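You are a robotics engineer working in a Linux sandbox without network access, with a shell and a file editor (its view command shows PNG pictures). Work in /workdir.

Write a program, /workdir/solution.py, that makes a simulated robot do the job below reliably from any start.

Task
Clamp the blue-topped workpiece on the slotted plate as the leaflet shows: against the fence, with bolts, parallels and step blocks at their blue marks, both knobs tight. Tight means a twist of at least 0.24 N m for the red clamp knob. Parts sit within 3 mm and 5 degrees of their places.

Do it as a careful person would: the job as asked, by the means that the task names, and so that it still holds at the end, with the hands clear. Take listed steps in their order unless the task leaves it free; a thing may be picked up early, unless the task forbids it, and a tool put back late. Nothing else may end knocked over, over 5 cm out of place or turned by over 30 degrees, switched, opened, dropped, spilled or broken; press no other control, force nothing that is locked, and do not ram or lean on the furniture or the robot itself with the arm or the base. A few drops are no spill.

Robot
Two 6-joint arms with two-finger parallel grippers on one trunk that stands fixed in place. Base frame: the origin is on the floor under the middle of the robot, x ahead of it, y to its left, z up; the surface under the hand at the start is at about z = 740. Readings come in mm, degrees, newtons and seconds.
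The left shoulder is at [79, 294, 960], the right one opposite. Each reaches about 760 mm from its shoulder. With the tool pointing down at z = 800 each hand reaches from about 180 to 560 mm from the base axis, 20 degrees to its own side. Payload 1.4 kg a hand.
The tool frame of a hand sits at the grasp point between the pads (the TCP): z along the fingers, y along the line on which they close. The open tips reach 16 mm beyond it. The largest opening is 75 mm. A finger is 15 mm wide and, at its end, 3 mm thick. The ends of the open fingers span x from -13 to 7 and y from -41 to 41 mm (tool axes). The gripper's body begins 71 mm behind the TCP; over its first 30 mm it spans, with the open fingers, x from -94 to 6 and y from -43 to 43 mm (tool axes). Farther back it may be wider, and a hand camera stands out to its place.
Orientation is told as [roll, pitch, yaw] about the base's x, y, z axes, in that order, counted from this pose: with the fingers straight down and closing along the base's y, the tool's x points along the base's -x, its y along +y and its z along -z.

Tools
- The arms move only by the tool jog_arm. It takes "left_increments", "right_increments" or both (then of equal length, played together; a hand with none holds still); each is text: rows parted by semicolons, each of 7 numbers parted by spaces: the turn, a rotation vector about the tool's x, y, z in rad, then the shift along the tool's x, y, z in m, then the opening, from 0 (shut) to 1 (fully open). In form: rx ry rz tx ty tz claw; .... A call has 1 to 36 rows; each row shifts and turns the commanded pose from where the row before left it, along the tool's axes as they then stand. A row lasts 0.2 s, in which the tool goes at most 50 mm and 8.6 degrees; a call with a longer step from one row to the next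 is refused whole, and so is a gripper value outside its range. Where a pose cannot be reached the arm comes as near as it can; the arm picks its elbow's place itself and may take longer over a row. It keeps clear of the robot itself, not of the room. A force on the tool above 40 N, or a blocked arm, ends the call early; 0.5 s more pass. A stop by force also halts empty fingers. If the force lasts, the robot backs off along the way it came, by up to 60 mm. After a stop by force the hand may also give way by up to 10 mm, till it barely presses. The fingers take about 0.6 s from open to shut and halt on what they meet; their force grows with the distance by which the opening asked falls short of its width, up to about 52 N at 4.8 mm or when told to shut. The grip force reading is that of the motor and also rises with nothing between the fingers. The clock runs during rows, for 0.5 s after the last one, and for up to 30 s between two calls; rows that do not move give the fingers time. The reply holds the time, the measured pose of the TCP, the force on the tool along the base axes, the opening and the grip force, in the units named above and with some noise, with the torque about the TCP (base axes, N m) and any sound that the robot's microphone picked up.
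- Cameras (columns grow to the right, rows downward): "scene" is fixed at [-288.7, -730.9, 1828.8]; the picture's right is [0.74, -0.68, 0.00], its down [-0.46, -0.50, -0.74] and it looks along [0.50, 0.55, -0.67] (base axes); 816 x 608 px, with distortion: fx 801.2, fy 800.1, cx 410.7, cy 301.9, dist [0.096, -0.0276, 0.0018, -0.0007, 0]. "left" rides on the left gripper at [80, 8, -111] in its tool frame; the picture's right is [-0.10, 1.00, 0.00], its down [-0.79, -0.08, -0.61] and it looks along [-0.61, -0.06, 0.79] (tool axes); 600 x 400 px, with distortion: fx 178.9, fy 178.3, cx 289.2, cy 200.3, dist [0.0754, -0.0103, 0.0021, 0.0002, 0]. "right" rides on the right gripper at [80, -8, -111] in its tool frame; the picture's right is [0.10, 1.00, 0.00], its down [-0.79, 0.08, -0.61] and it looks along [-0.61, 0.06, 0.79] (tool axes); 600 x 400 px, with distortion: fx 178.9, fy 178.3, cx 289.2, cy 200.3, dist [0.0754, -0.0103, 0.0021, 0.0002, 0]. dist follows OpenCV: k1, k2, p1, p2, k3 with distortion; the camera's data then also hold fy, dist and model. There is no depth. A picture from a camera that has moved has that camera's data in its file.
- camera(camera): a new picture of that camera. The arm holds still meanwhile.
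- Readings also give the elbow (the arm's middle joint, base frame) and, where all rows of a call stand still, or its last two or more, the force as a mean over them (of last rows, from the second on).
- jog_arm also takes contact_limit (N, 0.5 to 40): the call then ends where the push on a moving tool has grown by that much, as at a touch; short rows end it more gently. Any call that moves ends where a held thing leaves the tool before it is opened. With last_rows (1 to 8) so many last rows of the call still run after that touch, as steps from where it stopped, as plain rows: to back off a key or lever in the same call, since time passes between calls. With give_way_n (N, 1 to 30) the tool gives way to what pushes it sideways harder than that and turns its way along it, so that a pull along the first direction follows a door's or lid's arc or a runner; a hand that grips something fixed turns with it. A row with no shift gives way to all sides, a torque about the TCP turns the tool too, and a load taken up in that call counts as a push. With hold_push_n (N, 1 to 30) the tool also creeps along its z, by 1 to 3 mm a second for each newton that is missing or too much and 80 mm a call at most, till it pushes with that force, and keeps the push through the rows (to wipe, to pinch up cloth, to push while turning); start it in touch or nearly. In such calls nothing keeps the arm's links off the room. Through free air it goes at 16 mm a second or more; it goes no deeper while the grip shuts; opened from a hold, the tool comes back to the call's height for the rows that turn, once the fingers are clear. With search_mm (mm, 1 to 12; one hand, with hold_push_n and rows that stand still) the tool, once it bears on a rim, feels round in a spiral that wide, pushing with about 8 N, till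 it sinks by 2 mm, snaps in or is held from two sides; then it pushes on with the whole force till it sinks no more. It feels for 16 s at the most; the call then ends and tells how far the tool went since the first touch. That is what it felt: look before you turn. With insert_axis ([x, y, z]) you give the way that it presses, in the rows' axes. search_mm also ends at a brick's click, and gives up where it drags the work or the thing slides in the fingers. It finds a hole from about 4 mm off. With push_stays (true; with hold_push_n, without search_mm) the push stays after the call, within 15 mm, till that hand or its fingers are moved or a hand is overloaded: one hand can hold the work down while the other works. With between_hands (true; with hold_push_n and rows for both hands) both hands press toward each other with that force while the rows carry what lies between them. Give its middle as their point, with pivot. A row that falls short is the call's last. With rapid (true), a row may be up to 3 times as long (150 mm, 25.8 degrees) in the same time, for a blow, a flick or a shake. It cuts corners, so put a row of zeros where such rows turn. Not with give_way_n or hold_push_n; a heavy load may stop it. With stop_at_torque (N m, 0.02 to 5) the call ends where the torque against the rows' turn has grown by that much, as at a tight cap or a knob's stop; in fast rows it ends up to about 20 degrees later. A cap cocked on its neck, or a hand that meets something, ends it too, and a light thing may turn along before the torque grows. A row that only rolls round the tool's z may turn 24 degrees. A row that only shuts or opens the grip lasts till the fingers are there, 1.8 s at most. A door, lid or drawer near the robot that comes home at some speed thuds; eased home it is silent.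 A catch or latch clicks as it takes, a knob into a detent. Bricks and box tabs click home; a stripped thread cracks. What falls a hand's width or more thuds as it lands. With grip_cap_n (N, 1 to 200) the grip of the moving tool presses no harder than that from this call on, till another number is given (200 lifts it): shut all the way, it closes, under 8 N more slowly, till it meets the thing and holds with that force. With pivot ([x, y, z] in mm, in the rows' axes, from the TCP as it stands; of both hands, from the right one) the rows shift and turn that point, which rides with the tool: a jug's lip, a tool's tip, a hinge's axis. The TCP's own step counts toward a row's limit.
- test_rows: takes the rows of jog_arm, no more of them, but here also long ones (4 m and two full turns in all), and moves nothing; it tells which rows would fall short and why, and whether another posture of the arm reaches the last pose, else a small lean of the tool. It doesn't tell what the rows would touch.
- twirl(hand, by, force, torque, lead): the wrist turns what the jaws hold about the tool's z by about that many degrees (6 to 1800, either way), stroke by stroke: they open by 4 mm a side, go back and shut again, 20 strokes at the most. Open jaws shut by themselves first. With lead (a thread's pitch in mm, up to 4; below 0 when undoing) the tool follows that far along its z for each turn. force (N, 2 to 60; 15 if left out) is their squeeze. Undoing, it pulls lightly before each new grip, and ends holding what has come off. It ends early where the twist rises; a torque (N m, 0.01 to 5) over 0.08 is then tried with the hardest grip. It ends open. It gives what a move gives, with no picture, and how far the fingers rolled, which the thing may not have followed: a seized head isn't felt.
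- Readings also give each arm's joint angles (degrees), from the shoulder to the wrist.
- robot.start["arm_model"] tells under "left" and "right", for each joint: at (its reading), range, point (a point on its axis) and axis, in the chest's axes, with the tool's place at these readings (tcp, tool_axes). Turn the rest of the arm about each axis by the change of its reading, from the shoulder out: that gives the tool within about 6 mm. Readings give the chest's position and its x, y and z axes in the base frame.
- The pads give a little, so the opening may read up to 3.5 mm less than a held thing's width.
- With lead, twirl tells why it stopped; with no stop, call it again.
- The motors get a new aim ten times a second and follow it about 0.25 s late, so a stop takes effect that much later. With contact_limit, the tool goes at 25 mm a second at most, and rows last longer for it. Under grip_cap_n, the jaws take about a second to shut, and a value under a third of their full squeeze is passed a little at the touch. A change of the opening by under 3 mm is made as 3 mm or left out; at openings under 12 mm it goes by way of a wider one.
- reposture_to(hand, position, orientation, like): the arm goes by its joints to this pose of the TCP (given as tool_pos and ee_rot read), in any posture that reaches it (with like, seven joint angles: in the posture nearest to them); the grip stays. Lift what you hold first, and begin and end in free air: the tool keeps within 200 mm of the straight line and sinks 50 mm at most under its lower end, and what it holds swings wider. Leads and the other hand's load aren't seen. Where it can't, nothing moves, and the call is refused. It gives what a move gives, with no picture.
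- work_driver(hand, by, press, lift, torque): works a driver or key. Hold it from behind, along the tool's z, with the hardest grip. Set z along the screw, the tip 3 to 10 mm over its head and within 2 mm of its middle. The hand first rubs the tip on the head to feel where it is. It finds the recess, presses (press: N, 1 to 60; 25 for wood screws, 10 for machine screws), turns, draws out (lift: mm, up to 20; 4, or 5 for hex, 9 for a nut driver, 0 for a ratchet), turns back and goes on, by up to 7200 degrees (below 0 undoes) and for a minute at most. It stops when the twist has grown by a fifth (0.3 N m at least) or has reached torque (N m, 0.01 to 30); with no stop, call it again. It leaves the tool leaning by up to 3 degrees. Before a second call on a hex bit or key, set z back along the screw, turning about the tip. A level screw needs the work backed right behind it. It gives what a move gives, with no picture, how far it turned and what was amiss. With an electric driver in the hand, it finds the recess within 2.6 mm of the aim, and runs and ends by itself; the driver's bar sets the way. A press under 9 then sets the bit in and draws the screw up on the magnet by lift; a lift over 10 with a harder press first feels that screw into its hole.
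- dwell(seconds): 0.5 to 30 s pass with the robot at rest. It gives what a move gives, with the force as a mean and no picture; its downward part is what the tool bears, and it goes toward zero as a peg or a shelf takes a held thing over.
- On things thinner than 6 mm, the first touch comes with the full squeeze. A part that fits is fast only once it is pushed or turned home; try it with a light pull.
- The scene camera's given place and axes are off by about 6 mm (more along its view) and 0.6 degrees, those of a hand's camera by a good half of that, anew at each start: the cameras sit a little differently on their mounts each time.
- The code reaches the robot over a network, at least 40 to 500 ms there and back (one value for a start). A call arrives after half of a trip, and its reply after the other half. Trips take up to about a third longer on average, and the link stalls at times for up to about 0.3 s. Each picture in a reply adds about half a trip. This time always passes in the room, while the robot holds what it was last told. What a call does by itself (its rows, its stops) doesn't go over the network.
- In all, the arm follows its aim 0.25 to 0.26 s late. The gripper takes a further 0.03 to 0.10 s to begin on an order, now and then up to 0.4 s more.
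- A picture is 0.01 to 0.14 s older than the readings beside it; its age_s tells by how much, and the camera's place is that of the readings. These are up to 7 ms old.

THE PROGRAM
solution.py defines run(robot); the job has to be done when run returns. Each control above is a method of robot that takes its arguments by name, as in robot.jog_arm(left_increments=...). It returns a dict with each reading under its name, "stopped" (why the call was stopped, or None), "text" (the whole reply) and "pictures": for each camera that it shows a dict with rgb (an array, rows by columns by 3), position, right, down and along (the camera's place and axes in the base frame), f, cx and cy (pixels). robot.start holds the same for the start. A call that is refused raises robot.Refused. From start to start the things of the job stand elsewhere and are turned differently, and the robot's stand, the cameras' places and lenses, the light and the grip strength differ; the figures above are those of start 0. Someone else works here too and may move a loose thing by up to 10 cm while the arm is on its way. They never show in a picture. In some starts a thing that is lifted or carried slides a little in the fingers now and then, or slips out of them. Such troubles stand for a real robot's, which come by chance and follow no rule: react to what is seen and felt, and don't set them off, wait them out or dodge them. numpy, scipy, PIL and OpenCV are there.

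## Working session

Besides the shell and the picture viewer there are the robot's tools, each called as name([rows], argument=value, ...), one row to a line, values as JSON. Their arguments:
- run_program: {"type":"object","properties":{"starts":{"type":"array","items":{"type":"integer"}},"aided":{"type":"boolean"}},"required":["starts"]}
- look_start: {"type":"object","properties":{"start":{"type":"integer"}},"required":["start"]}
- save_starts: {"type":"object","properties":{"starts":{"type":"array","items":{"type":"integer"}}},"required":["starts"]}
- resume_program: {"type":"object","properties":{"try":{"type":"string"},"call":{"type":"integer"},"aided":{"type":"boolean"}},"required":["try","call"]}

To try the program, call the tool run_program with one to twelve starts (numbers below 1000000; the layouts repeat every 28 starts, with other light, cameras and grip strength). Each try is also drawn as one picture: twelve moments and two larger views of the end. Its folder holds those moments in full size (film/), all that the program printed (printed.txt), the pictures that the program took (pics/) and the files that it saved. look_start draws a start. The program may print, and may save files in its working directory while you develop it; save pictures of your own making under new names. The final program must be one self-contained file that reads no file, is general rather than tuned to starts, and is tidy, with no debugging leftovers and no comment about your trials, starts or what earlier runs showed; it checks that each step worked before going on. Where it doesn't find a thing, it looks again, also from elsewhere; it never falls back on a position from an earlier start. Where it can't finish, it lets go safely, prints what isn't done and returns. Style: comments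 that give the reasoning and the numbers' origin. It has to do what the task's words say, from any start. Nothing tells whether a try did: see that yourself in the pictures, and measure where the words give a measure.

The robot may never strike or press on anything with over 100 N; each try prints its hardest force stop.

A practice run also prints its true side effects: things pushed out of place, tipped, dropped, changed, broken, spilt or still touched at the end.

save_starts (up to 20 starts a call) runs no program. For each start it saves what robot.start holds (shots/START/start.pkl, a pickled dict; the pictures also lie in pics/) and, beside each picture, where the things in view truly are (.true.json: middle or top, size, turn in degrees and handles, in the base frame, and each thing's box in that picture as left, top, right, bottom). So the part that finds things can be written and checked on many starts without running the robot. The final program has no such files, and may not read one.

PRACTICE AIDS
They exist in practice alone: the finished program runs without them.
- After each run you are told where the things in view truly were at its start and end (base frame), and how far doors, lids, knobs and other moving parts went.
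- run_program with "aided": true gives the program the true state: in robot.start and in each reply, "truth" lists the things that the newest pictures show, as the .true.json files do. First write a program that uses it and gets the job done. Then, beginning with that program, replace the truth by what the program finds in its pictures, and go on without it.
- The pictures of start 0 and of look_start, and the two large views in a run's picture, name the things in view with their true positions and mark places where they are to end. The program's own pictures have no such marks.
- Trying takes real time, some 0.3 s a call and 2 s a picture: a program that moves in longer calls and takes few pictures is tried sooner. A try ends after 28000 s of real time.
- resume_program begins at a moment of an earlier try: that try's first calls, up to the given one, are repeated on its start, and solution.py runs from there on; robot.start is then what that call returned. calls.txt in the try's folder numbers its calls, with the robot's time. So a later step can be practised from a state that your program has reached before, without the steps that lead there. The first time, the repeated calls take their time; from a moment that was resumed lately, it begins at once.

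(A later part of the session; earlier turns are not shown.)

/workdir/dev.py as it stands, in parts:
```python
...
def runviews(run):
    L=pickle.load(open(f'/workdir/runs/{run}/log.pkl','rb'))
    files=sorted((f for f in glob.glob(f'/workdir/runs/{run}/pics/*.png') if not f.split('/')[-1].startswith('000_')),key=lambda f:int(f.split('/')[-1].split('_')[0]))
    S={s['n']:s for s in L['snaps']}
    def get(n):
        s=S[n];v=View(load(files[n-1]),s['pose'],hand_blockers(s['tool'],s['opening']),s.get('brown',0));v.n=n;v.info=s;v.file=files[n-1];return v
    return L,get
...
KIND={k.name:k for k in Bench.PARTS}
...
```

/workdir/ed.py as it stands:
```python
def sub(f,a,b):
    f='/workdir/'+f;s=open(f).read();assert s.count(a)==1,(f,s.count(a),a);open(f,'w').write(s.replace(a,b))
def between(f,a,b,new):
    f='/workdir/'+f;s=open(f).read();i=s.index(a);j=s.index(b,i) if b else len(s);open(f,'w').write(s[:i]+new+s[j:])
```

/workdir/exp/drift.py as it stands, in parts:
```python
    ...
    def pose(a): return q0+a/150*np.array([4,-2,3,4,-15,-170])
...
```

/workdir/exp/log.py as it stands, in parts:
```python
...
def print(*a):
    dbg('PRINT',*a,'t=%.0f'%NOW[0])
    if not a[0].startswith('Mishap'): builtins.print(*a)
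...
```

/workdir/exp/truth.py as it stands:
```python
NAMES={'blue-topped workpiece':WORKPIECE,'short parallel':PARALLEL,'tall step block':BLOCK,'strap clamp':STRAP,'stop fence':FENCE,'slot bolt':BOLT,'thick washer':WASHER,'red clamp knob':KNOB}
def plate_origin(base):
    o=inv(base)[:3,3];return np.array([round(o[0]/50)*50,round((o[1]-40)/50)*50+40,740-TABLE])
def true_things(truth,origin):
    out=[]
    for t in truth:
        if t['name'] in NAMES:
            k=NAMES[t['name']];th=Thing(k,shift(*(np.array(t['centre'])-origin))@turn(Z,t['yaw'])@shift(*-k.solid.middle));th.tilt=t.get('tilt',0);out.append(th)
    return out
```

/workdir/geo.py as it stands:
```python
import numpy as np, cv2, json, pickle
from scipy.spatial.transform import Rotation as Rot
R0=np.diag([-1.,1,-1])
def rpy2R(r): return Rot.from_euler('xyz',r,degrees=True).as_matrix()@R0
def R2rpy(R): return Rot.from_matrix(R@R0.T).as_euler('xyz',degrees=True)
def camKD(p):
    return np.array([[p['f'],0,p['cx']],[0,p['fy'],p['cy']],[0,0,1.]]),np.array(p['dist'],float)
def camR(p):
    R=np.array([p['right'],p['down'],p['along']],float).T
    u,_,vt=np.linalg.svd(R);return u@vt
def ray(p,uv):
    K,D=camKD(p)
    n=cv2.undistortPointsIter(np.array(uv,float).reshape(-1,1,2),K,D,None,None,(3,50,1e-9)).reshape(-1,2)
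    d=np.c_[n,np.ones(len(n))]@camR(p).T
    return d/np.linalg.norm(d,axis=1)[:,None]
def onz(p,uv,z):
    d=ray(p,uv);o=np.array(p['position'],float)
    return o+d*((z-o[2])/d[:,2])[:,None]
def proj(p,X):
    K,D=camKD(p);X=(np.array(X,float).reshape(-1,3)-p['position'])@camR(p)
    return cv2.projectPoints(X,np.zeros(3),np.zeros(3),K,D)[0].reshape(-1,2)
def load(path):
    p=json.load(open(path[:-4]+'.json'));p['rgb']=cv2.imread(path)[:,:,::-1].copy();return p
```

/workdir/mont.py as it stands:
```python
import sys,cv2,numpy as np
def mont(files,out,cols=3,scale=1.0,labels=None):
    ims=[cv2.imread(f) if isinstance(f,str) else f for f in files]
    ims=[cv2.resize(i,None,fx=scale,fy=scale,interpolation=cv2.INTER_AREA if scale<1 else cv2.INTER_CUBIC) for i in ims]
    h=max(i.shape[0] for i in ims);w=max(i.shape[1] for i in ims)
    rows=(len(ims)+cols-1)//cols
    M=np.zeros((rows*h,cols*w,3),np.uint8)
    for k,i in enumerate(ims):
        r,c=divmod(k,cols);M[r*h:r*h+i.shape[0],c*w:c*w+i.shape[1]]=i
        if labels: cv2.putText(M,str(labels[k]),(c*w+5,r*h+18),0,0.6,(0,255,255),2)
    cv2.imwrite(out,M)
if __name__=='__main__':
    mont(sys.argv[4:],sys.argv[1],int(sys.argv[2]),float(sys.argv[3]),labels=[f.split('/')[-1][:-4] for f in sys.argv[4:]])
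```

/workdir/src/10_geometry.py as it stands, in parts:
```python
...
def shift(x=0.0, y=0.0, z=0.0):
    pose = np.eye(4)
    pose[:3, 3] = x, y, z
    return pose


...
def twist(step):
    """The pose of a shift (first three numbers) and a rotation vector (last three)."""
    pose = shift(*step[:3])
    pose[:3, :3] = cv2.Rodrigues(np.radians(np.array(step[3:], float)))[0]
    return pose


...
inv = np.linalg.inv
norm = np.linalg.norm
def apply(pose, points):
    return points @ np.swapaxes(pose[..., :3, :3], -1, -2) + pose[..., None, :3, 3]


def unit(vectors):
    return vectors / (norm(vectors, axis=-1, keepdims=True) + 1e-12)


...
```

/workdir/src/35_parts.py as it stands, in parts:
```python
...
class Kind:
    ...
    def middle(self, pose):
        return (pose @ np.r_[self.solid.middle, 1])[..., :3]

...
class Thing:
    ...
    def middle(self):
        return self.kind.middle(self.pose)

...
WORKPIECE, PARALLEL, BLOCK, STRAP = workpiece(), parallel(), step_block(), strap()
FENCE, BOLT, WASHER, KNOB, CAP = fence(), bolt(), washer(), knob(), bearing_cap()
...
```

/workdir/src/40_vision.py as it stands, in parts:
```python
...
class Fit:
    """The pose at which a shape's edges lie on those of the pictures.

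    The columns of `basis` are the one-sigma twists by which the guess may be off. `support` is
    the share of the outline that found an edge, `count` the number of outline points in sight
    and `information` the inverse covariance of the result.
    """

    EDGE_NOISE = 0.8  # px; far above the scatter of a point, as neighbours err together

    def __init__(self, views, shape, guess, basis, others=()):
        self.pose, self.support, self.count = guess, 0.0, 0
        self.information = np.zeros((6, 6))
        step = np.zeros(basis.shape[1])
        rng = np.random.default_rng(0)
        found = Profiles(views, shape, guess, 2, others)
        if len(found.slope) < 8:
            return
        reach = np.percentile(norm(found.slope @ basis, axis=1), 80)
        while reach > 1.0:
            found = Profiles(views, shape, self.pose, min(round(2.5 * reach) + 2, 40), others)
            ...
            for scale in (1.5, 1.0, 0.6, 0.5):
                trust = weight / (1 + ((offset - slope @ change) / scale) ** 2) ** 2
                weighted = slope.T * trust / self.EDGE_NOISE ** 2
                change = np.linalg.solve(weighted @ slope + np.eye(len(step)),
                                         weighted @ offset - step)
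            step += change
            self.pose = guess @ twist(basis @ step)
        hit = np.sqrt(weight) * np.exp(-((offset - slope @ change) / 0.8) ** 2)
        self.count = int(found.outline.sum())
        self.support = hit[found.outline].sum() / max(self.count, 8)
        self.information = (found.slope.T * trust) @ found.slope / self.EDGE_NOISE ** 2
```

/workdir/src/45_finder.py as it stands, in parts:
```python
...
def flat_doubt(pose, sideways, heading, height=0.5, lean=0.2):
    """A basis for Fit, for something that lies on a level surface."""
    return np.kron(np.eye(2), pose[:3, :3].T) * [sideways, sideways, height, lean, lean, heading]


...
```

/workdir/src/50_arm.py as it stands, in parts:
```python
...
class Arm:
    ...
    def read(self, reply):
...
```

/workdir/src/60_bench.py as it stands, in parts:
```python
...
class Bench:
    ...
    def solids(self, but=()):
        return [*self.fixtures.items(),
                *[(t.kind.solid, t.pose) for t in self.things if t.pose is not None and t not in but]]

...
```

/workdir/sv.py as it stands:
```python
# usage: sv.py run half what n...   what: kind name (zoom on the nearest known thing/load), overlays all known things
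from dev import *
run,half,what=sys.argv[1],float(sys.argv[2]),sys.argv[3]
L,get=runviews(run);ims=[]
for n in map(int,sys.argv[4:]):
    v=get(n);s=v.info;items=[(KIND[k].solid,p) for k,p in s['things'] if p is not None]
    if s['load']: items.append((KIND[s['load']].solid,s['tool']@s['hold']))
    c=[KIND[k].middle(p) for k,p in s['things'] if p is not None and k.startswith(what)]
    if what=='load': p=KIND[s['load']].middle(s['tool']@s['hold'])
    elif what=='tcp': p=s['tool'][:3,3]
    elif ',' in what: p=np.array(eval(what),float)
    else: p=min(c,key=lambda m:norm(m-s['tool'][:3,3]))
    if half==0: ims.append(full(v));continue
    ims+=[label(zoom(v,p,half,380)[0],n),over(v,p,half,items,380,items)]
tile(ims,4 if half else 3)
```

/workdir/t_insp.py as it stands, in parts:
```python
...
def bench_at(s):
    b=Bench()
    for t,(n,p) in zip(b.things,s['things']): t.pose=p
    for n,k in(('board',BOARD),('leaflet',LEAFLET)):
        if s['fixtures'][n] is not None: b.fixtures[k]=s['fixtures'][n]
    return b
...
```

```bash
cd /workdir && awk '/STEP step block 1/{f=1} f' runs/033_start6/dbg.txt | grep -vE "^     (load|grip|settle)|^    snap|   wind" | cut -c1-200 | head -90
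```

```text
STEP step block 1
   sightings step block [169, 170] 0.85+0.37 [237. 266.  -9.] | 0.64+0.24 [233. 274. -24.] | 0.58+0.18 [249. 278. -25.]
   sightings strap [169, 170] 0.56+0.15 [252. 266. -23.] | 0.48+0.11 [236. 259. -25.]
  inspect step block (234.9 266.8 -30.0 yaw 105.0 tilt 0.0) err [ 1.9 -0.2  0.5] yaw 0 cpu 79
 pick step block left cost 7.1 w 27 tilt 53 q [ 12.  69.  57.   2. 109.  16.] hold [ 18.  -9.  33. -96. -96.  47.] to (0.0 78.2 0.0 yaw 90.0 tilt 0.0)
     sight c=0.82 s=0.35 n=151
   track step block (233.0 267.9 -30.3 yaw 105.5 tilt 0.1) moved [ 1.5  1.6 -0.3 -0.  -0.1  0.4] err [-0.1  0.8  0.2] yaw 0
     sight c=0.81 s=0.52 n=148
   track step block (234.4 268.0 -30.8 yaw 105.8 tilt 0.1) moved [-0.2 -1.4 -0.5 -0.   0.   0.3] err [ 1.3  1.  -0.3] yaw 1
   see_load SLID (219.4 269.4 -3.4 yaw 105.9 tilt 4.6) err [2.2 1.4 1.1] yaw 1 T4
   see_load  (-15.3 85.3 59.4 yaw 89.4 tilt 3.1) err [ 1.7 -0.4 -0.2] yaw 0 T3
   see_load  (-1.7 78.2 2.3 yaw 89.9 tilt 0.4) err [2.3 0.1 0.8] yaw 1 T1
   see_load  (1.0 77.9 3.7 yaw 90.2 tilt 0.6) err [ 1.8 -0.1  1.2] yaw 1 T1
   see_load  (1.1 77.9 3.8 yaw 90.2 tilt 0.6) err [ 1.9 -0.2  1.3] yaw 1 T1
  approach ->1.0 (2.5 76.3 1.0 yaw 90.3 tilt 0.9) F [-1.7, 0.9, 1.8]
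  feel_load (4.3 76.3 0.3 yaw 89.9 tilt 0.8) err [ 4.   0.4 -0.2] yaw 1 T2
  touch_down off 4.7 (4.3 76.3 0.3 yaw 89.9 tilt 0.8) aim (0.0 78.2 0.0 yaw 90.0 tilt 0.0)
   see_load  (1.7 78.2 2.7 yaw 90.1 tilt 0.7) err [ 4.5 -0.6  0.2] yaw 0 T1
   see_load  (-0.0 77.8 2.1 yaw 89.9 tilt 0.4) err [ 4.9 -0.   0.6] yaw 1 T1
  approach ->0.9 (0.3 78.1 0.9 yaw 90.0 tilt 0.4) F [-2.2, 1.5, 0.6]
  feel_load (0.4 78.4 0.2 yaw 89.3 tilt 0.3) err [ 4.3 -0.5 -0.3] yaw 0 T1
  touch_down off 0.4 (0.4 78.4 0.2 yaw 89.3 tilt 0.3) aim (0.0 78.2 0.0 yaw 90.0 tilt 0.0)
     sight c=0.66 s=0.53 n=118
   track step block (-2.3 78.3 -0.2 yaw 90.8 tilt 0.1) moved [ 0.4  3.4 -0.2 -0.  -0.1  0.8] err [1.7 0.3 0.3] yaw 2
  review step block (-4.0 78.0 -0.2 yaw 89.0 tilt 0.1) err [-0.  -0.   0.3] yaw 0
PRINT Mishap: a step block is 4.1 mm off its place. t=930
   sightings step block [185, 186] 0.52+0.39 [-4. 78. 22.] | 0.33+0.24 [-4. 85.  5.]
   sightings strap [185, 186] 0.32+0.15 [ 9. 80. 12.] | 0.20+0.12 [-6. 72.  4.]
  inspect step block (-4.0 78.0 -0.5 yaw 89.0 tilt 0.1) err [ 0.  -0.1  0. ] yaw -0 cpu 84
 pick step block left cost 2.2 w 25 tilt 15 q [ 31.  57.  60.  51.  75. -61.] hold [-17.  -0.  29. 178.   0. -23.] to (-4.0 78.0 -0.5 yaw 89.0 tilt 0.1)
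     sight c=0.37 s=0.49 n=113
   track step block (-3.9 78.0 -0.5 yaw 87.2 tilt 0.1) moved [ 0.  -0.  -0.  -0.   0.  -1.7] err [ 0.1 -0.   0. ] yaw -2
     sight c=0.41 s=0.47 n=65
   track step block (-3.9 78.0 -0.5 yaw 87.1 tilt 0.1) moved [ 0.  -0.1 -0.  -0.   0.  -0.2] err [ 0.1 -0.   0. ] yaw -2
   see_load SLID (-3.4 80.7 3.1 yaw 89.9 tilt 0.6) err [-0.3  2.9 -3.4] yaw -0
   see_load  (-0.3 78.4 2.5 yaw 90.2 tilt 1.2) err [-0.4  2.9 -4. ] yaw -1 T1
   see_load  (0.7 77.7 3.7 yaw 90.2 tilt 1.6) err [-0.6  2.3 -2.8] yaw -1 T1
  approach ->-2.7 (-0.6 78.7 -2.7 yaw 90.3 tilt 1.1) F [-8.8, 3.6, -1.8]
  feel_load (-2.0 85.9 0.4 yaw 90.4 tilt 1.0) err [-1.   9.4 -0.1] yaw -1 T1
  touch_down off 8.0 (-2.0 85.9 0.4 yaw 90.4 tilt 1.0) aim (0.0 78.2 0.0 yaw 90.0 tilt 0.0)
   see_load  (1.9 82.0 3.7 yaw 90.3 tilt 0.5) err [-1.3  9.   0.2] yaw -1 T1
   see_load  (0.8 78.0 4.4 yaw 89.8 tilt 1.3) err [-0.2  9.5 -0.1] yaw -0 T1
  approach ->0.6 (0.0 78.2 0.6 yaw 89.9 tilt 1.1) F [-2.3, 1.1, 0.8]
  feel_load (-1.1 78.7 0.5 yaw 89.7 tilt 1.1) err [-0.9 10.1  0. ] yaw -0 T1
  touch_down off 1.2 (-1.1 78.7 0.5 yaw 89.7 tilt 1.1) aim (0.0 78.2 0.0 yaw 90.0 tilt 0.0)
   see_load  (1.4 78.2 5.1 yaw 89.9 tilt 0.4) err [-0.8  9.3  0.6] yaw -0 T1
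   see_load  (0.1 77.0 4.7 yaw 89.6 tilt 0.3) err [-1.   9.9  1.2] yaw -0 T1
   see_load  (0.7 76.7 4.9 yaw 89.8 tilt 0.3) err [-1.4  9.7  0.4] yaw -0 T1
  approach ->0.5 (0.2 77.5 0.5 yaw 89.9 tilt 0.4) F [-1.5, 1.0, 2.0]
  feel_load (-0.6 77.5 0.2 yaw 89.9 tilt 0.5) err [-1.6  9.3 -0.3] yaw -0 T1
  touch_down off 1.0 (-0.6 77.5 0.2 yaw 89.9 tilt 0.5) aim (0.0 78.2 0.0 yaw 90.0 tilt 0.0)
     sight c=0.52 s=0.27 n=112
   track step block (2.1 79.3 -0.0 yaw 90.4 tilt 0.0) moved [ 1.5 -3.  -0.  -0.   0.   0.4] err [ 2.1 11.3  0.5] yaw 0
  review step block (0.3 77.1 -0.1 yaw 90.7 tilt 0.1) err [0.3 9.1 0.4] yaw 1
DONE step block 1 (0.3 77.1 -0.1 yaw 90.7 tilt 0.1) call 781 t=1008 cpu 87
STEP strap -1
  review bolt (0.5 -43.0 -13.6 yaw 89.7 tilt 0.1) err [0.4 0.  0.4] yaw 1
   sightings strap [205, 206] 0.87+0.59 [172. 233. -26.] | 0.49+0.09 [158. 224. -23.]
   sightings step block [205, 206] 0.35+0.26 [167. 221.  -7.] | 0.50+0.15 [174. 236. -28.] | 0.43+0.03 [152. 220. -18.]
  inspect strap (171.7 233.0 -30.0 yaw -113.0 tilt 0.1) err [0.7 1.  0. ] yaw 0 cpu 90
 pick strap left cost 8.0 w 70 tilt 45 q [ 10.  60.  75.  -3.  79. -11.] hold [   2.    0.   22.  101. -101.  -42.] to (-125.0 -10.0 -30.0 yaw -120.0 tilt 0.0)
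     sight c=0.81 s=0.49 n=115
   track strap (169.0 234.8 -30.2 yaw -112.6 tilt 0.1) moved [-0.6 -3.1 -0.2  0.   0.   0.3] err [-1.9  2.8 -0.2] yaw 0
     sight c=0.81 s=0.37 n=115
   track strap (171.0 233.4 -30.2 yaw -112.9 tilt 0.1) moved [ 0.5  2.4 -0.   0.   0.  -0.2] err [ 0.   1.4 -0.2] yaw 0
   see_load SLID (164.6 234.6 12.6 yaw -113.6 tilt 2.7) err [-0.2 -0.5  0.6] yaw -2 T2
   see_load  (-129.1 -4.5 -16.2 yaw -120.4 tilt 1.7) err [-1.  -0.6 -0.2] yaw -1 T1
   see_load  (-125.6 -10.6 -25.3 yaw -119.9 tilt 0.2) err [-0.6 -0.6  0.7] yaw -1 T1
   see_load  (-124.6 -11.5 -26.3 yaw -120.0 tilt 0.5) err [-0.6 -0.5  0.7] yaw -1 T1
  approach ->1.2 (-122.8 -12.3 -28.8 yaw -119.8 tilt 0.9) F [-1.8, 3.1, 3.9]
  feel_load (-120.6 -13.8 -29.8 yaw -119.6 tilt 1.1) err [ 2.3 -2.8 -0.8] yaw -1 T2
  touch_down off 5.8 (-120.6 -13.8 -29.8 yaw -119.6 tilt 1.1) aim (-125.0 -10.0 -30.0 yaw -120.0 tilt 0.0)
     sight c=0.86 s=0.52 n=115
   track strap (-121.1 -12.7 -30.0 yaw -119.2 tilt 0.0) moved [-0.9 -1.8 -0.   0.  -0.   0.8] err [ 1.9 -1.7 -0. ] yaw -0
   sightings strap [215, 216] 0.85+0.77 [-123.  -11.  -25.]
   sightings step block [215, 216] 0.54+0.25 [-121.   -8.  -26.] | 0.33+0.39 [-141.  -29.   -6.] | 0.47+0.07 [-122.  -26.  -18.] | 0.29+0.05 [-137.  -32.  -26.]
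  inspect strap (-122.5 -11.1 -29.9 yaw -119.1 tilt 0.2) err [ 0.5 -0.   0.1] yaw -0 cpu 95
 pick strap right cost 1.5 w 24 tilt 0 q [ 40.  47.  91.  40.  90. -23.] hold [  -2.   -0.   17. -180.   -0.   -0.] to (0.0 -54.3 36.0 yaw -90.0 tilt 0.0)
     sight c=0.82 s=0.75 n=138
   track strap (-122.6 -11.3 -30.0 yaw -118.9 tilt 0.2) moved [ 0.3  0.  -0.1 -0.  -0.   0.1] err [ 0.4 -0.3 -0. ] yaw 0
     sight c=0.82 s=0.66 n=137
   track strap (-122.3 -11.2 -30.1 yaw -119.3 tilt 0.2) moved [-0.2  0.2 -0.1  0.  -0.  -0.3] err [ 0.7 -0.2 -0.1] yaw -0
   see_load SLID (-123.1 -10.1 20.5 yaw -119.4 tilt 1.2) err [-0.  -0.  -0.5] yaw -0
   see_load  (-1.4 -53.3 81.2 yaw -89.9 tilt 0.6) err [-0.4  0.7 -0.8] yaw 0 T1
   see_load  (0.7 -52.5 70.3 yaw -90.1 tilt 0.1) err [ 0.7  0.5 -0.7] yaw -0 T1
   see_load  (-0.3 -51.4 66.5 yaw -90.4 tilt 0.4) err [-0.2  0.5 -0.5] yaw -0 T1
   see_load  (0.9 -50.7 68.1 yaw -90.4 tilt 0.7) err [-0.1  0.3  0.1] yaw -0 T2
  approach ->-2.7 (1.2 -51.0 61.7 yaw -90.4 tilt 0.6) F [-9.7, -5.5, -2.4]
  push short [-0.9 -0.7  0.5] (1.3 -50.6 55.9 yaw -90.2 tilt 0.1)
  push short [-0.1 -1.1  0.5] (0.5 -50.3 47.9 yaw -90.1 tilt 0.2)
```

```bash
cd /workdir && export OMP_NUM_THREADS=1 && awk '/4.1 mm off/{f=1} f' runs/033_start6/dbg.txt | cut -c1-170 | head -42; python sv.py 033_start6 50 " 0,78,22" 188 189 190 192 202 203
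```

```text
PRINT Mishap: a step block is 4.1 mm off its place. t=930
    snap 185 l t=934 plate n=479 s=0.75 [-0.7 -0.8  0.5 -0.2  0.1 -0.1]
    snap 186 l t=939 plate n=287 s=0.68 [ 0.1  0.4 -1.3  0.1  0.1  0. ]
   sightings step block [185, 186] 0.52+0.39 [-4. 78. 22.] | 0.33+0.24 [-4. 85.  5.]
   sightings strap [185, 186] 0.32+0.15 [ 9. 80. 12.] | 0.20+0.12 [-6. 72.  4.]
  inspect step block (-4.0 78.0 -0.5 yaw 89.0 tilt 0.1) err [ 0.  -0.1  0. ] yaw -0 cpu 84
 pick step block left cost 2.2 w 25 tilt 15 q [ 31.  57.  60.  51.  75. -61.] hold [-17.  -0.  29. 178.   0. -23.] to (-4.0 78.0 -0.5 yaw 89.0 tilt 0.1)
     grip 41.0 -> 40.5
    snap 187 l t=948 plate n=535 s=0.71 [-0.2 -0.5  1.  -0.3  0.1  0. ]
     sight c=0.37 s=0.49 n=113
   track step block (-3.9 78.0 -0.5 yaw 87.2 tilt 0.1) moved [ 0.  -0.  -0.  -0.   0.  -1.7] err [ 0.1 -0.   0. ] yaw -2
    snap 188 l t=949 plate n=501 s=0.73 [ 0.  -0.  -0.3 -0.1  0.  -0. ]
     sight c=0.41 s=0.47 n=65
   track step block (-3.9 78.0 -0.5 yaw 87.1 tilt 0.1) moved [ 0.  -0.1 -0.  -0.   0.  -0.2] err [ 0.1 -0.   0. ] yaw -2
     settle 0 [-0.   -0.17 -0.25  0.08 -0.07 -0.09] ()
     settle 5 [-1.42  0.97 -0.49  0.8   0.62 -0.12] ()
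     grip 0.0 -> 25.0
    snap 189 l t=963 plate n=311 s=0.87 [ 0.1 -0.4  0.7 -0.  -0.1 -0. ]
     load s=0.34 n=59 [ 1.3 -0.2  0.7  0.1 -0.7 -0.1] d2=43
     load s=0.25 n=66 [-1.2 -0.2 -3.4  0.2 -2.  -0.4] d2=404
   see_load SLID (-3.4 80.7 3.1 yaw 89.9 tilt 0.6) err [-0.3  2.9 -3.4] yaw -0
     settle 6 [ 1.16 -0.7   1.62  0.94  0.04 -0.27] ()
    snap 190 l t=970 plate n=317 s=0.86 [-0.3 -0.1 -0.5  0.   0.  -0. ]
     load s=0.38 n=51 [ 0.4 -0.1  0.1  0.   0.2 -0.1] d2=3
     load s=0.30 n=51 [-1.7 -0.1 -5.   0.1 -2.  -0.2] d2=763
   see_load  (-0.3 78.4 2.5 yaw 90.2 tilt 1.2) err [-0.4  2.9 -4. ] yaw -1 T1
     settle 2 [-0.06 -0.09  0.53  1.16  0.38 -0.29] ()
    snap 191 l t=972 plate n=326 s=0.85 [ 0.2 -0.2  0.4 -0.  -0.1 -0. ]
     load s=0.42 n=52 [ 0.2 -0.1  0.1  0.2 -0.1 -0.1] d2=2
     load s=0.31 n=51 [-1.8 -0.  -5.  -0.  -1.9 -0.1] d2=874
   see_load  (0.7 77.7 3.7 yaw 90.2 tilt 1.6) err [-0.6  2.3 -2.8] yaw -1 T1
     settle 0 [ 0.67 -0.41  0.64  1.14  0.27 -0.2 ] ()
  approach ->-2.7 (-0.6 78.7 -2.7 yaw 90.3 tilt 1.1) F [-8.8, 3.6, -1.8]
    snap 192 l t=974 plate n=299 s=0.87 [-0.1  0.2 -0.4  0.   0.  -0. ]
  feel_load (-2.0 85.9 0.4 yaw 90.4 tilt 1.0) err [-1.   9.4 -0.1] yaw -1 T1
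  touch_down off 8.0 (-2.0 85.9 0.4 yaw 90.4 tilt 1.0) aim (0.0 78.2 0.0 yaw 90.0 tilt 0.0)
    snap 193 l t=977 plate n=310 s=0.88 [-0.2 -0.6  0.4 -0.  -0.  -0. ]
     load s=0.40 n=57 [-0.   0.  -0.   0.   0.   0.1] d2=0
     load s=0.40 n=57 [ 0.   0.  -0.1  0.   0.3  0. ] d2=0
   see_load  (1.9 82.0 3.7 yaw 90.3 tilt 0.5) err [-1.3  9.   0.2] yaw -1 T1
     settle 2 [-0.2  -0.46 -0.25  1.01 -0.21  0.08] ()
    snap 194 l t=979 plate n=334 s=0.86 [ 0.2 -0.   0.  -0.  -0.   0. ]
```

View /workdir/tmp/t.png

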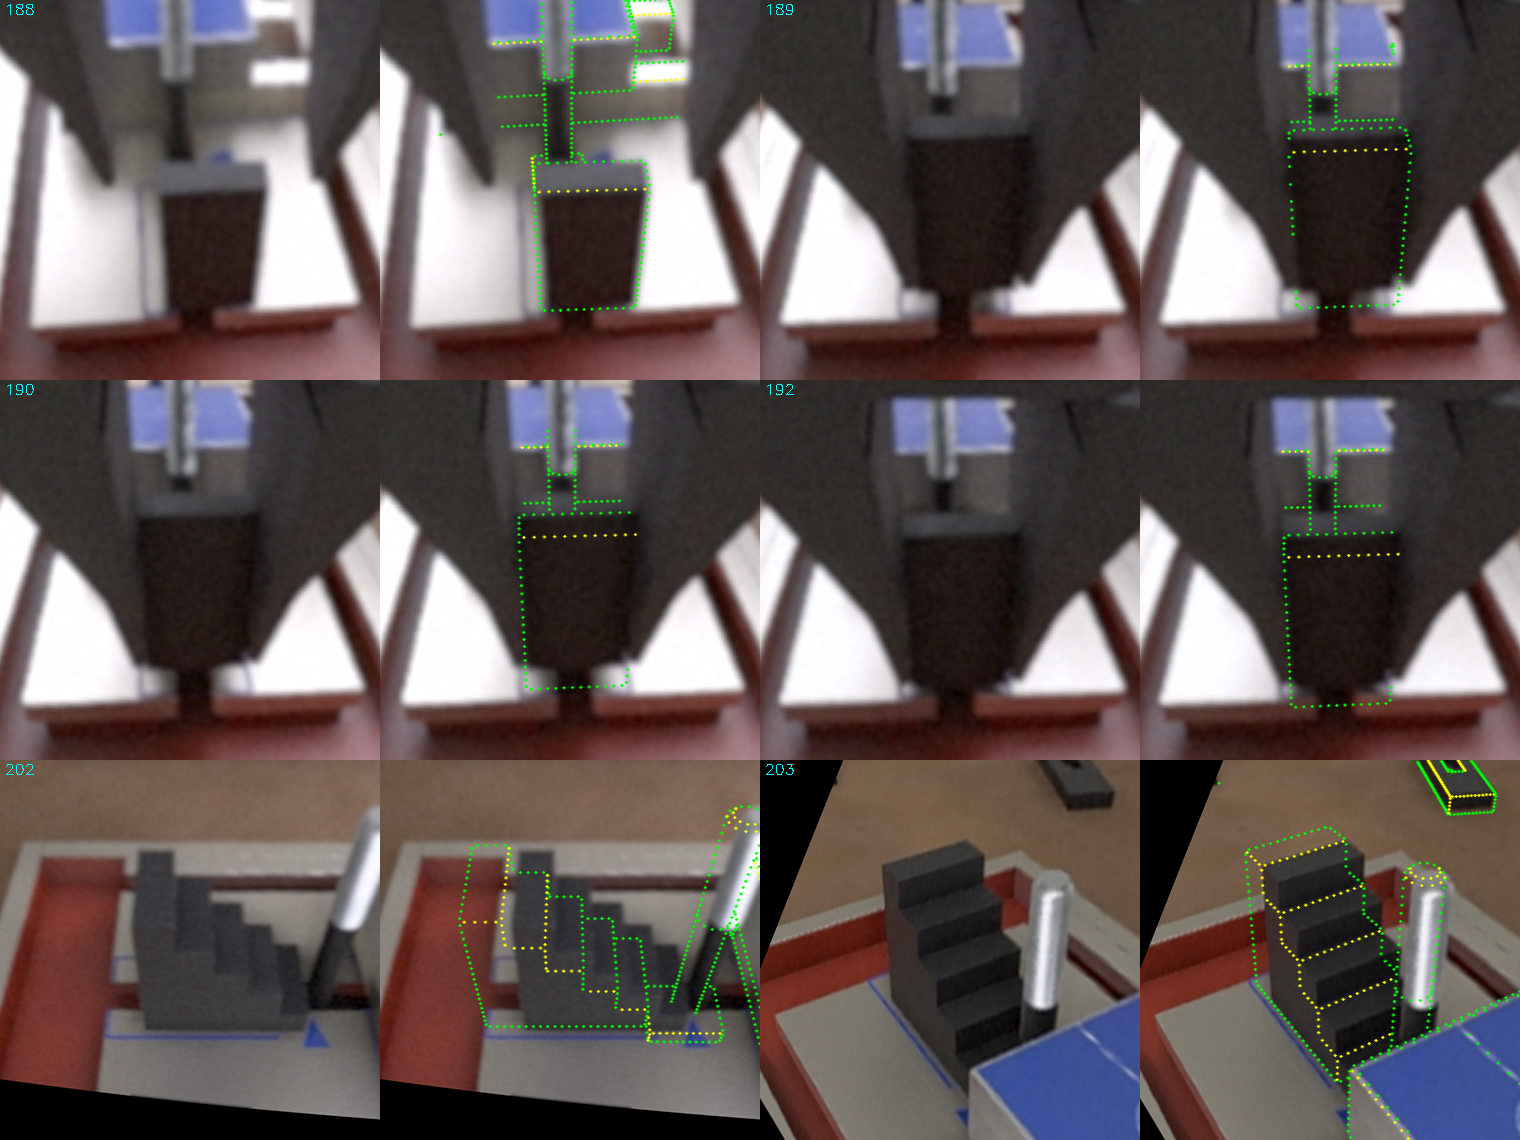

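```bash
cd /workdir && export OMP_NUM_THREADS=1 && sed -n '/could not be put in its place/,/def report/p' src/90_job.py && python - <<'E'
from ed import *
sub('src/40_vision.py',"""        self.pose, self.support, self.count = guess, 0.0, 0
""","""        self.pose, self.support, self.count, self.merit = guess, 0.0, 0, 0.0
""")
sub('src/40_vision.py',"""        self.count = int(found.outline.sum())
""","""        self.count, self.merit = int(found.outline.sum()), hit.sum()
""")
sub('src/40_vision.py',"""    the share of the outline that found an edge, `count` the number of outline points in sight
    and `information` the inverse covariance of the result.
""","""    the share of the outline that found an edge, `count` the number of outline points in sight,
    `merit` the number of all points that found one and `information` the inverse covariance.
""")
E
cat > t_alias.py <<'E'
from t_insp import *
run=sys.argv[1];L,get=runviews(run);o=plate_origin(L['snaps'][-1]['base'])
for ns in sys.argv[2:]:
    V=[get(int(n)) for n in ns.split(',')];s=V[0].info;b=bench_at(s)
    T=[t for t in true_things(s['truth'],o) if t.kind is BLOCK];t=min(T,key=lambda t:norm(t.middle-[0,78,22]))
    others=b.solids([x for x in b.things if x.kind is BLOCK and x.pose is not None and norm(x.middle-t.middle)<30])
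    out=[]
    for dy in(-9,-4.5,-2,0,2,4.5,9):
        g=shift(y=dy)@t.pose;f=Fit(V,BLOCK.solid,g,flat_doubt(g,1.5,1,.15,.4),others)
        out.append('%+.1f s%.2f n%d m%.0f'%(f.pose[1,3]-t.pose[1,3],f.support,f.count,f.merit))
    print(ns,' | '.join(out))
E
python t_alias.py 033_start6 188 189 190 191 192 193 194 195 201 202,203
```

```text
        raise Mishap(f"a {kind.name} could not be put in its place")

    def inspect(self):
        """Measure the clamp once more, since tightening may have shifted something."""
        for side in (-1, 1):
            self.scout.review([thing for (kind, end), thing in self.placed.items()
                               if end * side >= 0 and kind in (WORKPIECE, BLOCK, STRAP, KNOB)])

    def report(self):
188 -9.0 s0.47 n61 m51 | -0.8 s0.46 n61 m43 | -0.4 s0.42 n74 m41 | -0.1 s0.44 n69 m40 | +0.1 s0.43 n69 m40 | +0.5 s0.42 n69 m39 | +9.9 s0.64 n120 m112
189 -9.0 s0.16 n51 m12 | -0.7 s0.29 n48 m22 | -0.4 s0.28 n48 m22 | -0.1 s0.26 n48 m21 | +0.5 s0.21 n48 m20 | +1.3 s0.17 n46 m17 | +9.6 s0.33 n56 m19
190 -8.0 s0.19 n50 m12 | -0.3 s0.31 n48 m15 | -0.0 s0.32 n48 m16 | +0.4 s0.31 n48 m16 | +2.0 s0.19 n48 m17 | +2.8 s0.18 n48 m17 | +10.5 s0.28 n57 m16
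191 -9.3 s0.15 n52 m12 | -1.7 s0.32 n49 m21 | -1.4 s0.29 n50 m21 | -0.9 s0.24 n49 m20 | +0.1 s0.12 n47 m15 | +0.8 s0.18 n48 m18 | +8.9 s0.46 n56 m26
192 -8.6 s0.05 n48 m8 | -0.8 s0.29 n49 m16 | +0.4 s0.26 n48 m20 | +1.0 s0.25 n48 m21 | +1.6 s0.28 n48 m22 | +2.2 s0.31 n48 m23 | +9.8 s0.41 n57 m24
193 -9.5 s0.08 n51 m7 | -1.2 s0.29 n49 m22 | -0.9 s0.29 n49 m22 | -0.6 s0.29 n49 m22 | -0.3 s0.28 n48 m22 | +0.3 s0.23 n49 m19 | +8.8 s0.40 n56 m23
194 -8.3 s0.07 n50 m7 | -0.8 s0.32 n49 m17 | -0.2 s0.31 n49 m19 | +0.8 s0.25 n49 m21 | +1.4 s0.24 n49 m21 | +2.0 s0.23 n48 m21 | +10.2 s0.38 n58 m22
195 -8.2 s0.04 n48 m6 | -0.3 s0.31 n49 m17 | +0.0 s0.32 n49 m17 | +0.6 s0.28 n49 m19 | +1.7 s0.20 n49 m19 | +2.3 s0.19 n48 m18 | +10.7 s0.37 n57 m21
201 -8.2 s0.35 n77 m28 | -0.6 s0.41 n110 m54 | -0.4 s0.42 n110 m54 | -0.2 s0.42 n110 m54 | -0.1 s0.42 n110 m54 | +0.0 s0.41 n110 m54 | +10.3 s0.25 n120 m30
202,203 -7.9 s0.21 n176 m44 | +0.3 s0.56 n169 m138 | +0.4 s0.56 n169 m138 | +0.4 s0.55 n169 m138 | +0.4 s0.55 n169 m138 | +0.5 s0.55 n169 m138 | +9.2 s0.05 n169 m38
```

```bash
cd /workdir && export OMP_NUM_THREADS=1 && python - <<'E'
from dev import *
import re
for d in sorted(glob.glob('runs/03[0-3]_*'))+sorted(glob.glob('runs/02[89]_*')):
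    try: txt=open(d+'/dbg.txt').read()
    except: continue
    for m in re.finditer(r' pick step block (\w+) cost ([\d.]+) w (\d+) tilt (\d+) q \[(.*?)\] hold \[(.*?)\] to \((.*?) yaw.*?\n(.*?)(?=\n pick|\nDONE|\nPRINT)',txt,re.S):
        to=np.array(m.group(7).split(),float)
        if abs(to[0])>10: continue
        h=twist(np.array(m.group(6).split(),float));e=unit(apply(inv(h),np.array([[80,0,-111.]]))[0]-BLOCK.solid.middle)
        errs=re.findall(r'feel_load.*err \[(.*?)\]',m.group(8))
        print(d[5:],m.group(1)[0],'w',m.group(3),'tilt',m.group(4),'y%+.0f'%to[1],'front %.2f side %.2f'%(e@[-.707,0,.707],e[1]),'felt err',errs[-1:] )
E
```

```text
032_start25 r w 27 tilt 52 y-78 front 0.04 side -0.99 felt err [' 0.3 -0.2 -0.4']
032_start25 l w 25 tilt 15 y+78 front -0.19 side -0.01 felt err ['-0.5  0.2 -0.3']
032_start3 l w 25 tilt 15 y-78 front 0.99 side 0.00 felt err [' 1.4 -0.2 -0.4']
032_start3 l w 25 tilt 0 y+101 front 0.17 side 0.00 felt err ['-0.  -1.6 -2.6']
033_start16 r w 25 tilt 7 y-78 front 0.01 side 0.01 felt err [' 0.1  0.5 -0.3']
033_start16 l w 27 tilt 53 y+78 front 0.04 side 0.99 felt err [' 0.9 -0.2 -0.3']
033_start2 l w 27 tilt 22 y-78 front 0.37 side -0.81 felt err [' 0.6  0.1 -0.4']
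033_start2 l w 25 tilt 22 y+78 front 0.77 side 0.00 felt err [' 0.2  0.6 -0.1']
033_start20 r w 27 tilt 8 y-78 front 0.48 side -0.68 felt err [' 0.6 -0.3 -0.4']
033_start20 l w 25 tilt 0 y+101 front 0.09 side 0.00 felt err [' 0.4 -1.3 -1. ']
033_start20 r w 25 tilt 0 y+98 front 0.99 side 0.01 felt err ['-0.7  0.1 -0.4']
033_start21 r w 25 tilt 0 y-101 front 0.99 side 0.01 felt err ['-0.1 -0.  -0.4']
033_start21 l w 25 tilt 45 y+78 front -0.63 side -0.00 felt err [' 0.  -1.7 -0.4']
033_start24 l w 25 tilt 15 y-78 front 0.99 side 0.00 felt err [' 0.5 -0.3 -0.3']
033_start24 l w 25 tilt 0 y+101 front 0.09 side 0.00 felt err ['-0.4 -0.2 -0.3']
033_start4 l w 25 tilt 0 y-101 front 0.99 side 0.01 felt err ['145.6  15.7  -7.1']
033_start4 l w 25 tilt 0 y-101 front 0.99 side 0.01 felt err []
033_start6 r w 25 tilt 0 y-78 front 0.14 side 0.00 felt err ['-1.1  2.6 -1.3']
033_start6 r w 25 tilt 0 y-103 front 0.09 side 0.00 felt err [' 0.4  0.1 -0.4']
033_start6 l w 27 tilt 53 y+78 front 0.04 side 0.99 felt err [' 4.3 -0.5 -0.3']
033_start6 l w 25 tilt 15 y+78 front -0.19 side -0.01 felt err ['-1.6  9.3 -0.3']
```

```bash
cd /workdir && export OMP_NUM_THREADS=1 && cat > t_rev.py <<'E'
from t_insp import *
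rng=np.random.default_rng(0)
for run in sys.argv[1:]:
  L,get=runviews(run);o=plate_origin(L['snaps'][-1]['base'])
  lines=open(f'runs/{run}/dbg.txt').read().split('\n');sn=[]
  for l in lines:
    m=re.match(r'    snap (\d+)',l)
    if m: sn.append(int(m.group(1)))
    m=re.match(r'  review ([a-z ]+) \(([-\d.]+) ([-\d.]+)',l)
    if m:
        V=[get(n) for n in sn[-2:]];s=V[1].info;b=bench_at(s);k=KIND[m.group(1)];p=np.array([float(m.group(2)),float(m.group(3))])
        t=min((t for t in b.things if t.kind is k and t.pose is not None),key=lambda t:norm(t.pose[:2,3]-p))
        T=[x for x in true_things(s['truth'],o) if x.kind is k]
        if not T: continue
        T=min(T,key=lambda x:norm(x.middle-t.middle));out=[]
        a=rng.uniform(0,6.3);off=shift(8*np.cos(a),8*np.sin(a))@t.pose
        for g,sd in((t.pose,1.5),(t.pose,4.5),(off,1.5),(off,4.5)):
            f=Fit(V,k.solid,g,flat_doubt(g,sd,2,1.5 if k is KNOB else .15),b.solids([t]))
            out.append('e%4.1f s%.2f n%3d m%3.0f'%(norm((k.middle(f.pose)-T.middle)[:2]),f.support,f.count,f.merit))
        print(run[9:],'%-10s'%k.name,' | '.join(out))
E
(python t_rev.py 033_start20 033_start24 033_start6 033_start16 > tmp/a.txt & python t_rev.py 033_start2 033_start21 032_start3 032_start25 > tmp/b.txt; wait); cat tmp/a.txt tmp/b.txt | sort -k2,2 -s | awk '{k=$2; c[k]++; if (c[k]<=14) print}'
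```

```text
20 bolt       e 0.3 s0.70 n171 m138 | e 0.3 s0.70 n171 m138 | e 6.7 s0.43 n169 m 77 | e 0.3 s0.70 n171 m138
20 bolt       e 0.3 s0.67 n 96 m 79 | e 0.3 s0.67 n 96 m 79 | e 7.6 s0.39 n102 m 44 | e 0.3 s0.67 n 96 m 79
20 bolt       e 0.6 s0.69 n154 m125 | e 0.6 s0.69 n154 m123 | e 6.5 s0.34 n145 m 53 | e 0.6 s0.69 n154 m124
20 bolt       e 0.5 s0.62 n 99 m 75 | e 0.6 s0.62 n 99 m 76 | e 8.0 s0.39 n 95 m 44 | e 0.6 s0.62 n 99 m 75
20 bolt       e 0.5 s0.58 n 97 m 75 | e 0.5 s0.58 n 97 m 75 | e11.1 s0.36 n 62 m 30 | e 0.5 s0.58 n 97 m 75
20 bolt       e 0.3 s0.63 n 83 m 66 | e 0.3 s0.63 n 83 m 67 | e 9.7 s0.30 n 74 m 27 | e 6.7 s0.23 n 69 m 23
20 bolt       e 0.6 s0.50 n 84 m 60 | e 0.6 s0.50 n 84 m 60 | e 9.0 s0.25 n 60 m 19 | e 0.6 s0.50 n 84 m 60
24 bolt       e 0.5 s0.63 n174 m120 | e 0.5 s0.64 n174 m120 | e 8.2 s0.41 n161 m 72 | e 0.5 s0.63 n174 m120
24 bolt       e 0.2 s0.73 n156 m133 | e 0.2 s0.73 n156 m133 | e 8.4 s0.21 n162 m 38 | e 0.2 s0.73 n156 m133
24 bolt       e 0.5 s0.65 n100 m 75 | e 0.5 s0.65 n100 m 75 | e 7.7 s0.44 n 81 m 39 | e 7.7 s0.44 n 80 m 38
24 bolt       e 0.2 s0.72 n 99 m 90 | e 0.2 s0.72 n 98 m 89 | e 7.9 s0.43 n 87 m 45 | e 0.2 s0.72 n 99 m 90
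24 bolt       e 0.5 s0.61 n 84 m 62 | e 0.5 s0.61 n 84 m 62 | e 8.6 s0.36 n 92 m 43 | e 7.1 s0.29 n 93 m 36
24 bolt       e 0.1 s0.57 n 86 m 67 | e 0.1 s0.57 n 86 m 67 | e 8.9 s0.27 n 89 m 29 | e 0.2 s0.57 n 86 m 67
6 bolt       e 0.4 s0.56 n178 m115 | e 0.4 s0.56 n178 m115 | e 1.7 s0.44 n173 m 82 | e 0.5 s0.56 n178 m115
2 fence      e 0.1 s0.70 n126 m166 | e 0.1 s0.70 n126 m166 | e 0.1 s0.70 n126 m166 | e 0.1 s0.70 n126 m166
3 fence      e 0.2 s0.41 n126 m 84 | e 0.2 s0.42 n126 m 85 | e 0.6 s0.39 n126 m 81 | e 0.2 s0.44 n126 m 87
20 knob       e 0.4 s0.63 n225 m174 | e 0.4 s0.63 n225 m175 | e 8.6 s0.15 n223 m 56 | e 0.4 s0.63 n225 m173
20 knob       e 0.1 s0.41 n221 m106 | e 0.1 s0.41 n221 m105 | e 2.7 s0.27 n221 m 82 | e 0.1 s0.41 n221 m106
20 knob       e 0.1 s0.73 n221 m209 | e 0.1 s0.73 n221 m209 | e10.6 s0.22 n224 m 70 | e 0.1 s0.72 n224 m209
20 knob       e 0.1 s0.50 n228 m138 | e 0.1 s0.50 n228 m138 | e 0.4 s0.49 n228 m136 | e 0.1 s0.50 n228 m137
24 knob       e 0.4 s0.53 n221 m148 | e 0.4 s0.53 n221 m149 | e10.0 s0.17 n219 m 65 | e 0.4 s0.53 n221 m149
24 knob       e 0.3 s0.66 n229 m196 | e 0.4 s0.66 n229 m196 | e 9.0 s0.16 n220 m 61 | e 0.4 s0.66 n229 m196
24 knob       e 0.5 s0.68 n222 m192 | e 0.5 s0.68 n222 m193 | e 9.2 s0.21 n227 m 81 | e 0.5 s0.67 n222 m192
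24 knob       e 0.5 s0.70 n228 m221 | e 0.5 s0.70 n228 m221 | e10.2 s0.30 n227 m105 | e 0.5 s0.70 n228 m220
16 knob       e 0.2 s0.39 n220 m103 | e 0.2 s0.39 n220 m102 | e 2.3 s0.17 n220 m 54 | e 0.2 s0.39 n220 m102
16 knob       e 0.3 s0.44 n226 m118 | e 0.4 s0.44 n227 m117 | e10.2 s0.15 n221 m 51 | e 0.4 s0.43 n227 m114
16 knob       e 0.0 s0.49 n226 m132 | e 0.0 s0.49 n226 m132 | e 0.4 s0.48 n223 m127 | e 0.0 s0.49 n226 m132
16 knob       e 0.4 s0.56 n226 m150 | e 0.4 s0.56 n226 m150 | e 6.3 s0.22 n231 m 85 | e 0.4 s0.55 n226 m150
2 knob       e 0.2 s0.65 n220 m178 | e 0.2 s0.65 n220 m178 | e10.1 s0.18 n222 m 58 | e 0.2 s0.65 n220 m177
2 knob       e 0.2 s0.60 n224 m165 | e 0.2 s0.60 n225 m166 | e 7.6 s0.17 n223 m 63 | e 0.3 s0.59 n229 m164
24 parallel   e 0.2 s0.77 n119 m141 | e 0.2 s0.77 n119 m141 | e10.0 s0.55 n107 m 86 | e10.0 s0.40 n151 m 91
6 parallel   e 0.4 s0.54 n114 m116 | e 0.4 s0.54 n114 m116 | e10.2 s0.26 n108 m 65 | e 8.9 s0.50 n108 m 98
16 parallel   e 0.6 s0.61 n 96 m 97 | e 0.6 s0.61 n 94 m 96 | e 9.7 s0.42 n176 m103 | e 0.6 s0.61 n101 m100
3 parallel   e 0.6 s0.46 n181 m116 | e 0.6 s0.46 n181 m115 | e 7.3 s0.32 n182 m 84 | e 0.6 s0.46 n181 m116
20 step block e 0.2 s0.73 n145 m199 | e 0.2 s0.73 n145 m199 | e 9.4 s0.25 n150 m 51 | e 0.2 s0.73 n145 m199
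20 step block e 0.6 s0.70 n194 m228 | e 0.6 s0.70 n194 m228 | e 9.4 s0.16 n241 m 71 | e 0.6 s0.70 n194 m228
20 step block e 0.5 s0.73 n163 m188 | e 0.5 s0.73 n163 m187 | e 8.9 s0.26 n110 m 59 | e 0.5 s0.73 n163 m187
20 step block e 0.8 s0.70 n 73 m 98 | e 0.8 s0.70 n 73 m 98 | e 2.4 s0.44 n 90 m 69 | e 0.8 s0.70 n 73 m 98
24 step block e 0.5 s0.57 n115 m132 | e 0.5 s0.57 n115 m132 | e 7.5 s0.27 n140 m 56 | e 0.5 s0.57 n115 m131
24 step block e 0.1 s0.71 n171 m211 | e 0.1 s0.71 n171 m210 | e13.1 s0.33 n117 m 53 | e 0.1 s0.71 n171 m210
6 step block e 0.6 s0.65 n205 m218 | e 0.6 s0.65 n205 m218 | e 3.5 s0.40 n249 m164 | e 0.6 s0.65 n205 m218
6 step block e 0.1 s0.38 n213 m111 | e 0.1 s0.38 n213 m111 | e 9.0 s0.13 n211 m 58 | e 0.1 s0.38 n213 m111
6 step block e 9.1 s0.14 n229 m 50 | e 1.1 s0.42 n226 m111 | e12.0 s0.12 n237 m 39 | e11.8 s0.13 n237 m 40
16 step block e 0.7 s0.68 n169 m165 | e 0.7 s0.68 n169 m165 | e10.2 s0.39 n147 m 77 | e 0.7 s0.68 n169 m165
16 step block e 0.5 s0.66 n118 m148 | e 0.5 s0.66 n118 m148 | e 2.9 s0.26 n132 m 75 | e 0.5 s0.66 n118 m147
2 step block e 0.5 s0.67 n192 m236 | e 0.5 s0.67 n192 m236 | e 4.9 s0.29 n187 m104 | e 0.5 s0.67 n192 m236
2 step block e 0.4 s0.54 n152 m153 | e 0.4 s0.54 n146 m149 | e 8.6 s0.18 n119 m 76 | e 0.4 s0.55 n142 m149
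2 step block e 0.4 s0.67 n103 m151 | e 0.4 s0.67 n103 m151 | e10.3 s0.22 n148 m 70 | e 0.4 s0.67 n103 m152
20 strap      e 0.1 s0.67 n215 m192 | e 0.1 s0.67 n215 m192 | e 7.3 s0.25 n217 m 80 | e 0.1 s0.67 n215 m192
20 strap      e 0.5 s0.64 n229 m194 | e 0.5 s0.63 n227 m192 | e 8.2 s0.09 n247 m 52 | e 0.5 s0.64 n229 m193
20 strap      e 0.6 s0.70 n141 m159 | e 0.6 s0.70 n141 m159 | e 3.2 s0.65 n143 m133 | e 0.6 s0.70 n141 m159
20 strap      e 0.5 s0.63 n148 m106 | e 0.5 s0.63 n148 m106 | e 6.8 s0.28 n157 m 54 | e 0.5 s0.63 n148 m106
24 strap      e 0.7 s0.72 n216 m228 | e 0.7 s0.72 n216 m228 | e 7.0 s0.26 n227 m 90 | e 0.7 s0.72 n216 m228
24 strap      e 0.5 s0.75 n156 m156 | e 0.5 s0.76 n156 m156 | e 5.9 s0.48 n176 m106 | e 0.5 s0.75 n156 m156
24 strap      e 0.4 s0.79 n131 m172 | e 0.4 s0.79 n131 m172 | e 3.8 s0.67 n123 m134 | e 0.4 s0.79 n131 m172
16 strap      e 0.3 s0.57 n212 m176 | e 0.3 s0.57 n212 m177 | e 7.3 s0.33 n224 m113 | e 0.3 s0.57 n212 m176
16 strap      e 0.4 s0.67 n141 m145 | e 0.4 s0.67 n141 m145 | e 8.7 s0.28 n122 m 54 | e 0.4 s0.67 n141 m145
16 strap      e 0.7 s0.75 n155 m179 | e 0.7 s0.75 n155 m179 | e 7.2 s0.41 n143 m 86 | e 0.7 s0.75 n155 m179
2 strap      e 0.5 s0.65 n230 m188 | e 0.5 s0.65 n230 m188 | e 8.5 s0.13 n232 m 51 | e 0.5 s0.66 n230 m188
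2 strap      e 0.5 s0.76 n143 m132 | e 0.5 s0.76 n143 m132 | e 0.4 s0.76 n164 m149 | e 0.5 s0.76 n165 m151
2 strap      e 0.3 s0.66 n132 m146 | e 0.3 s0.66 n132 m146 | e 5.9 s0.23 n164 m 92 | e 0.3 s0.66 n132 m146
21 strap      e 0.2 s0.77 n208 m224 | e 0.2 s0.77 n208 m224 | e 2.4 s0.69 n191 m186 | e 0.2 s0.77 n208 m223
20 washer     e 0.5 s0.73 n 55 m 54 | e 0.4 s0.75 n 56 m 55 | e 6.9 s0.21 n 82 m 21 | e 0.4 s0.75 n 56 m 55
25 washer     e 0.0 s0.47 n 74 m 42 | e 0.1 s0.48 n 74 m 42 | e10.6 s0.17 n 85 m 20 | e 0.1 s0.47 n 74 m 42
20 workpiece  e 0.2 s0.75 n323 m274 | e 0.2 s0.75 n323 m274 | e 6.5 s0.50 n324 m190 | e 0.2 s0.75 n324 m275
20 workpiece  e 0.2 s0.75 n335 m273 | e 0.2 s0.75 n335 m273 | e 6.2 s0.54 n332 m187 | e 0.1 s0.75 n335 m273
24 workpiece  e 0.3 s0.77 n453 m371 | e 0.3 s0.76 n453 m371 | e 7.3 s0.46 n441 m206 | e 0.3 s0.77 n453 m371
24 workpiece  e 0.1 s0.81 n317 m282 | e 0.1 s0.81 n317 m282 | e 0.1 s0.81 n325 m285 | e 0.1 s0.81 n317 m282
24 workpiece  e 0.2 s0.79 n314 m285 | e 0.2 s0.79 n314 m285 | e 0.2 s0.79 n306 m281 | e 0.2 s0.79 n314 m285
16 workpiece  e 0.1 s0.69 n309 m231 | e 0.1 s0.69 n309 m231 | e 0.1 s0.69 n311 m232 | e 0.1 s0.69 n309 m231
16 workpiece  e 0.2 s0.76 n317 m281 | e 0.3 s0.76 n317 m281 | e 0.2 s0.75 n317 m279 | e 0.2 s0.76 n317 m281
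2 workpiece  e 0.2 s0.76 n297 m264 | e 0.2 s0.76 n298 m265 | e13.4 s0.33 n287 m110 | e 0.2 s0.76 n298 m264
2 workpiece  e 0.4 s0.76 n313 m273 | e 0.4 s0.76 n313 m273 | e 0.3 s0.77 n313 m273 | e 0.4 s0.76 n312 m272
21 workpiece  e 0.3 s0.76 n303 m259 | e 0.3 s0.76 n303 m259 | e 5.6 s0.51 n296 m173 | e 0.3 s0.76 n303 m259
21 workpiece  e 0.4 s0.73 n348 m261 | e 0.4 s0.73 n348 m261 | e 0.4 s0.73 n348 m260 | e 0.4 s0.73 n348 m261
3 workpiece  e 0.1 s0.56 n451 m254 | e 0.1 s0.56 n451 m255 | e 6.9 s0.36 n433 m161 | e 0.1 s0.56 n451 m255
3 workpiece  e 0.2 s0.56 n318 m193 | e 0.2 s0.56 n318 m193 | e 0.4 s0.55 n305 m187 | e 0.3 s0.56 n318 m192
3 workpiece  e 0.1 s0.75 n321 m270 | e 0.1 s0.75 n321 m270 | e 0.2 s0.75 n321 m269 | e 0.1 s0.75 n321 m270
```

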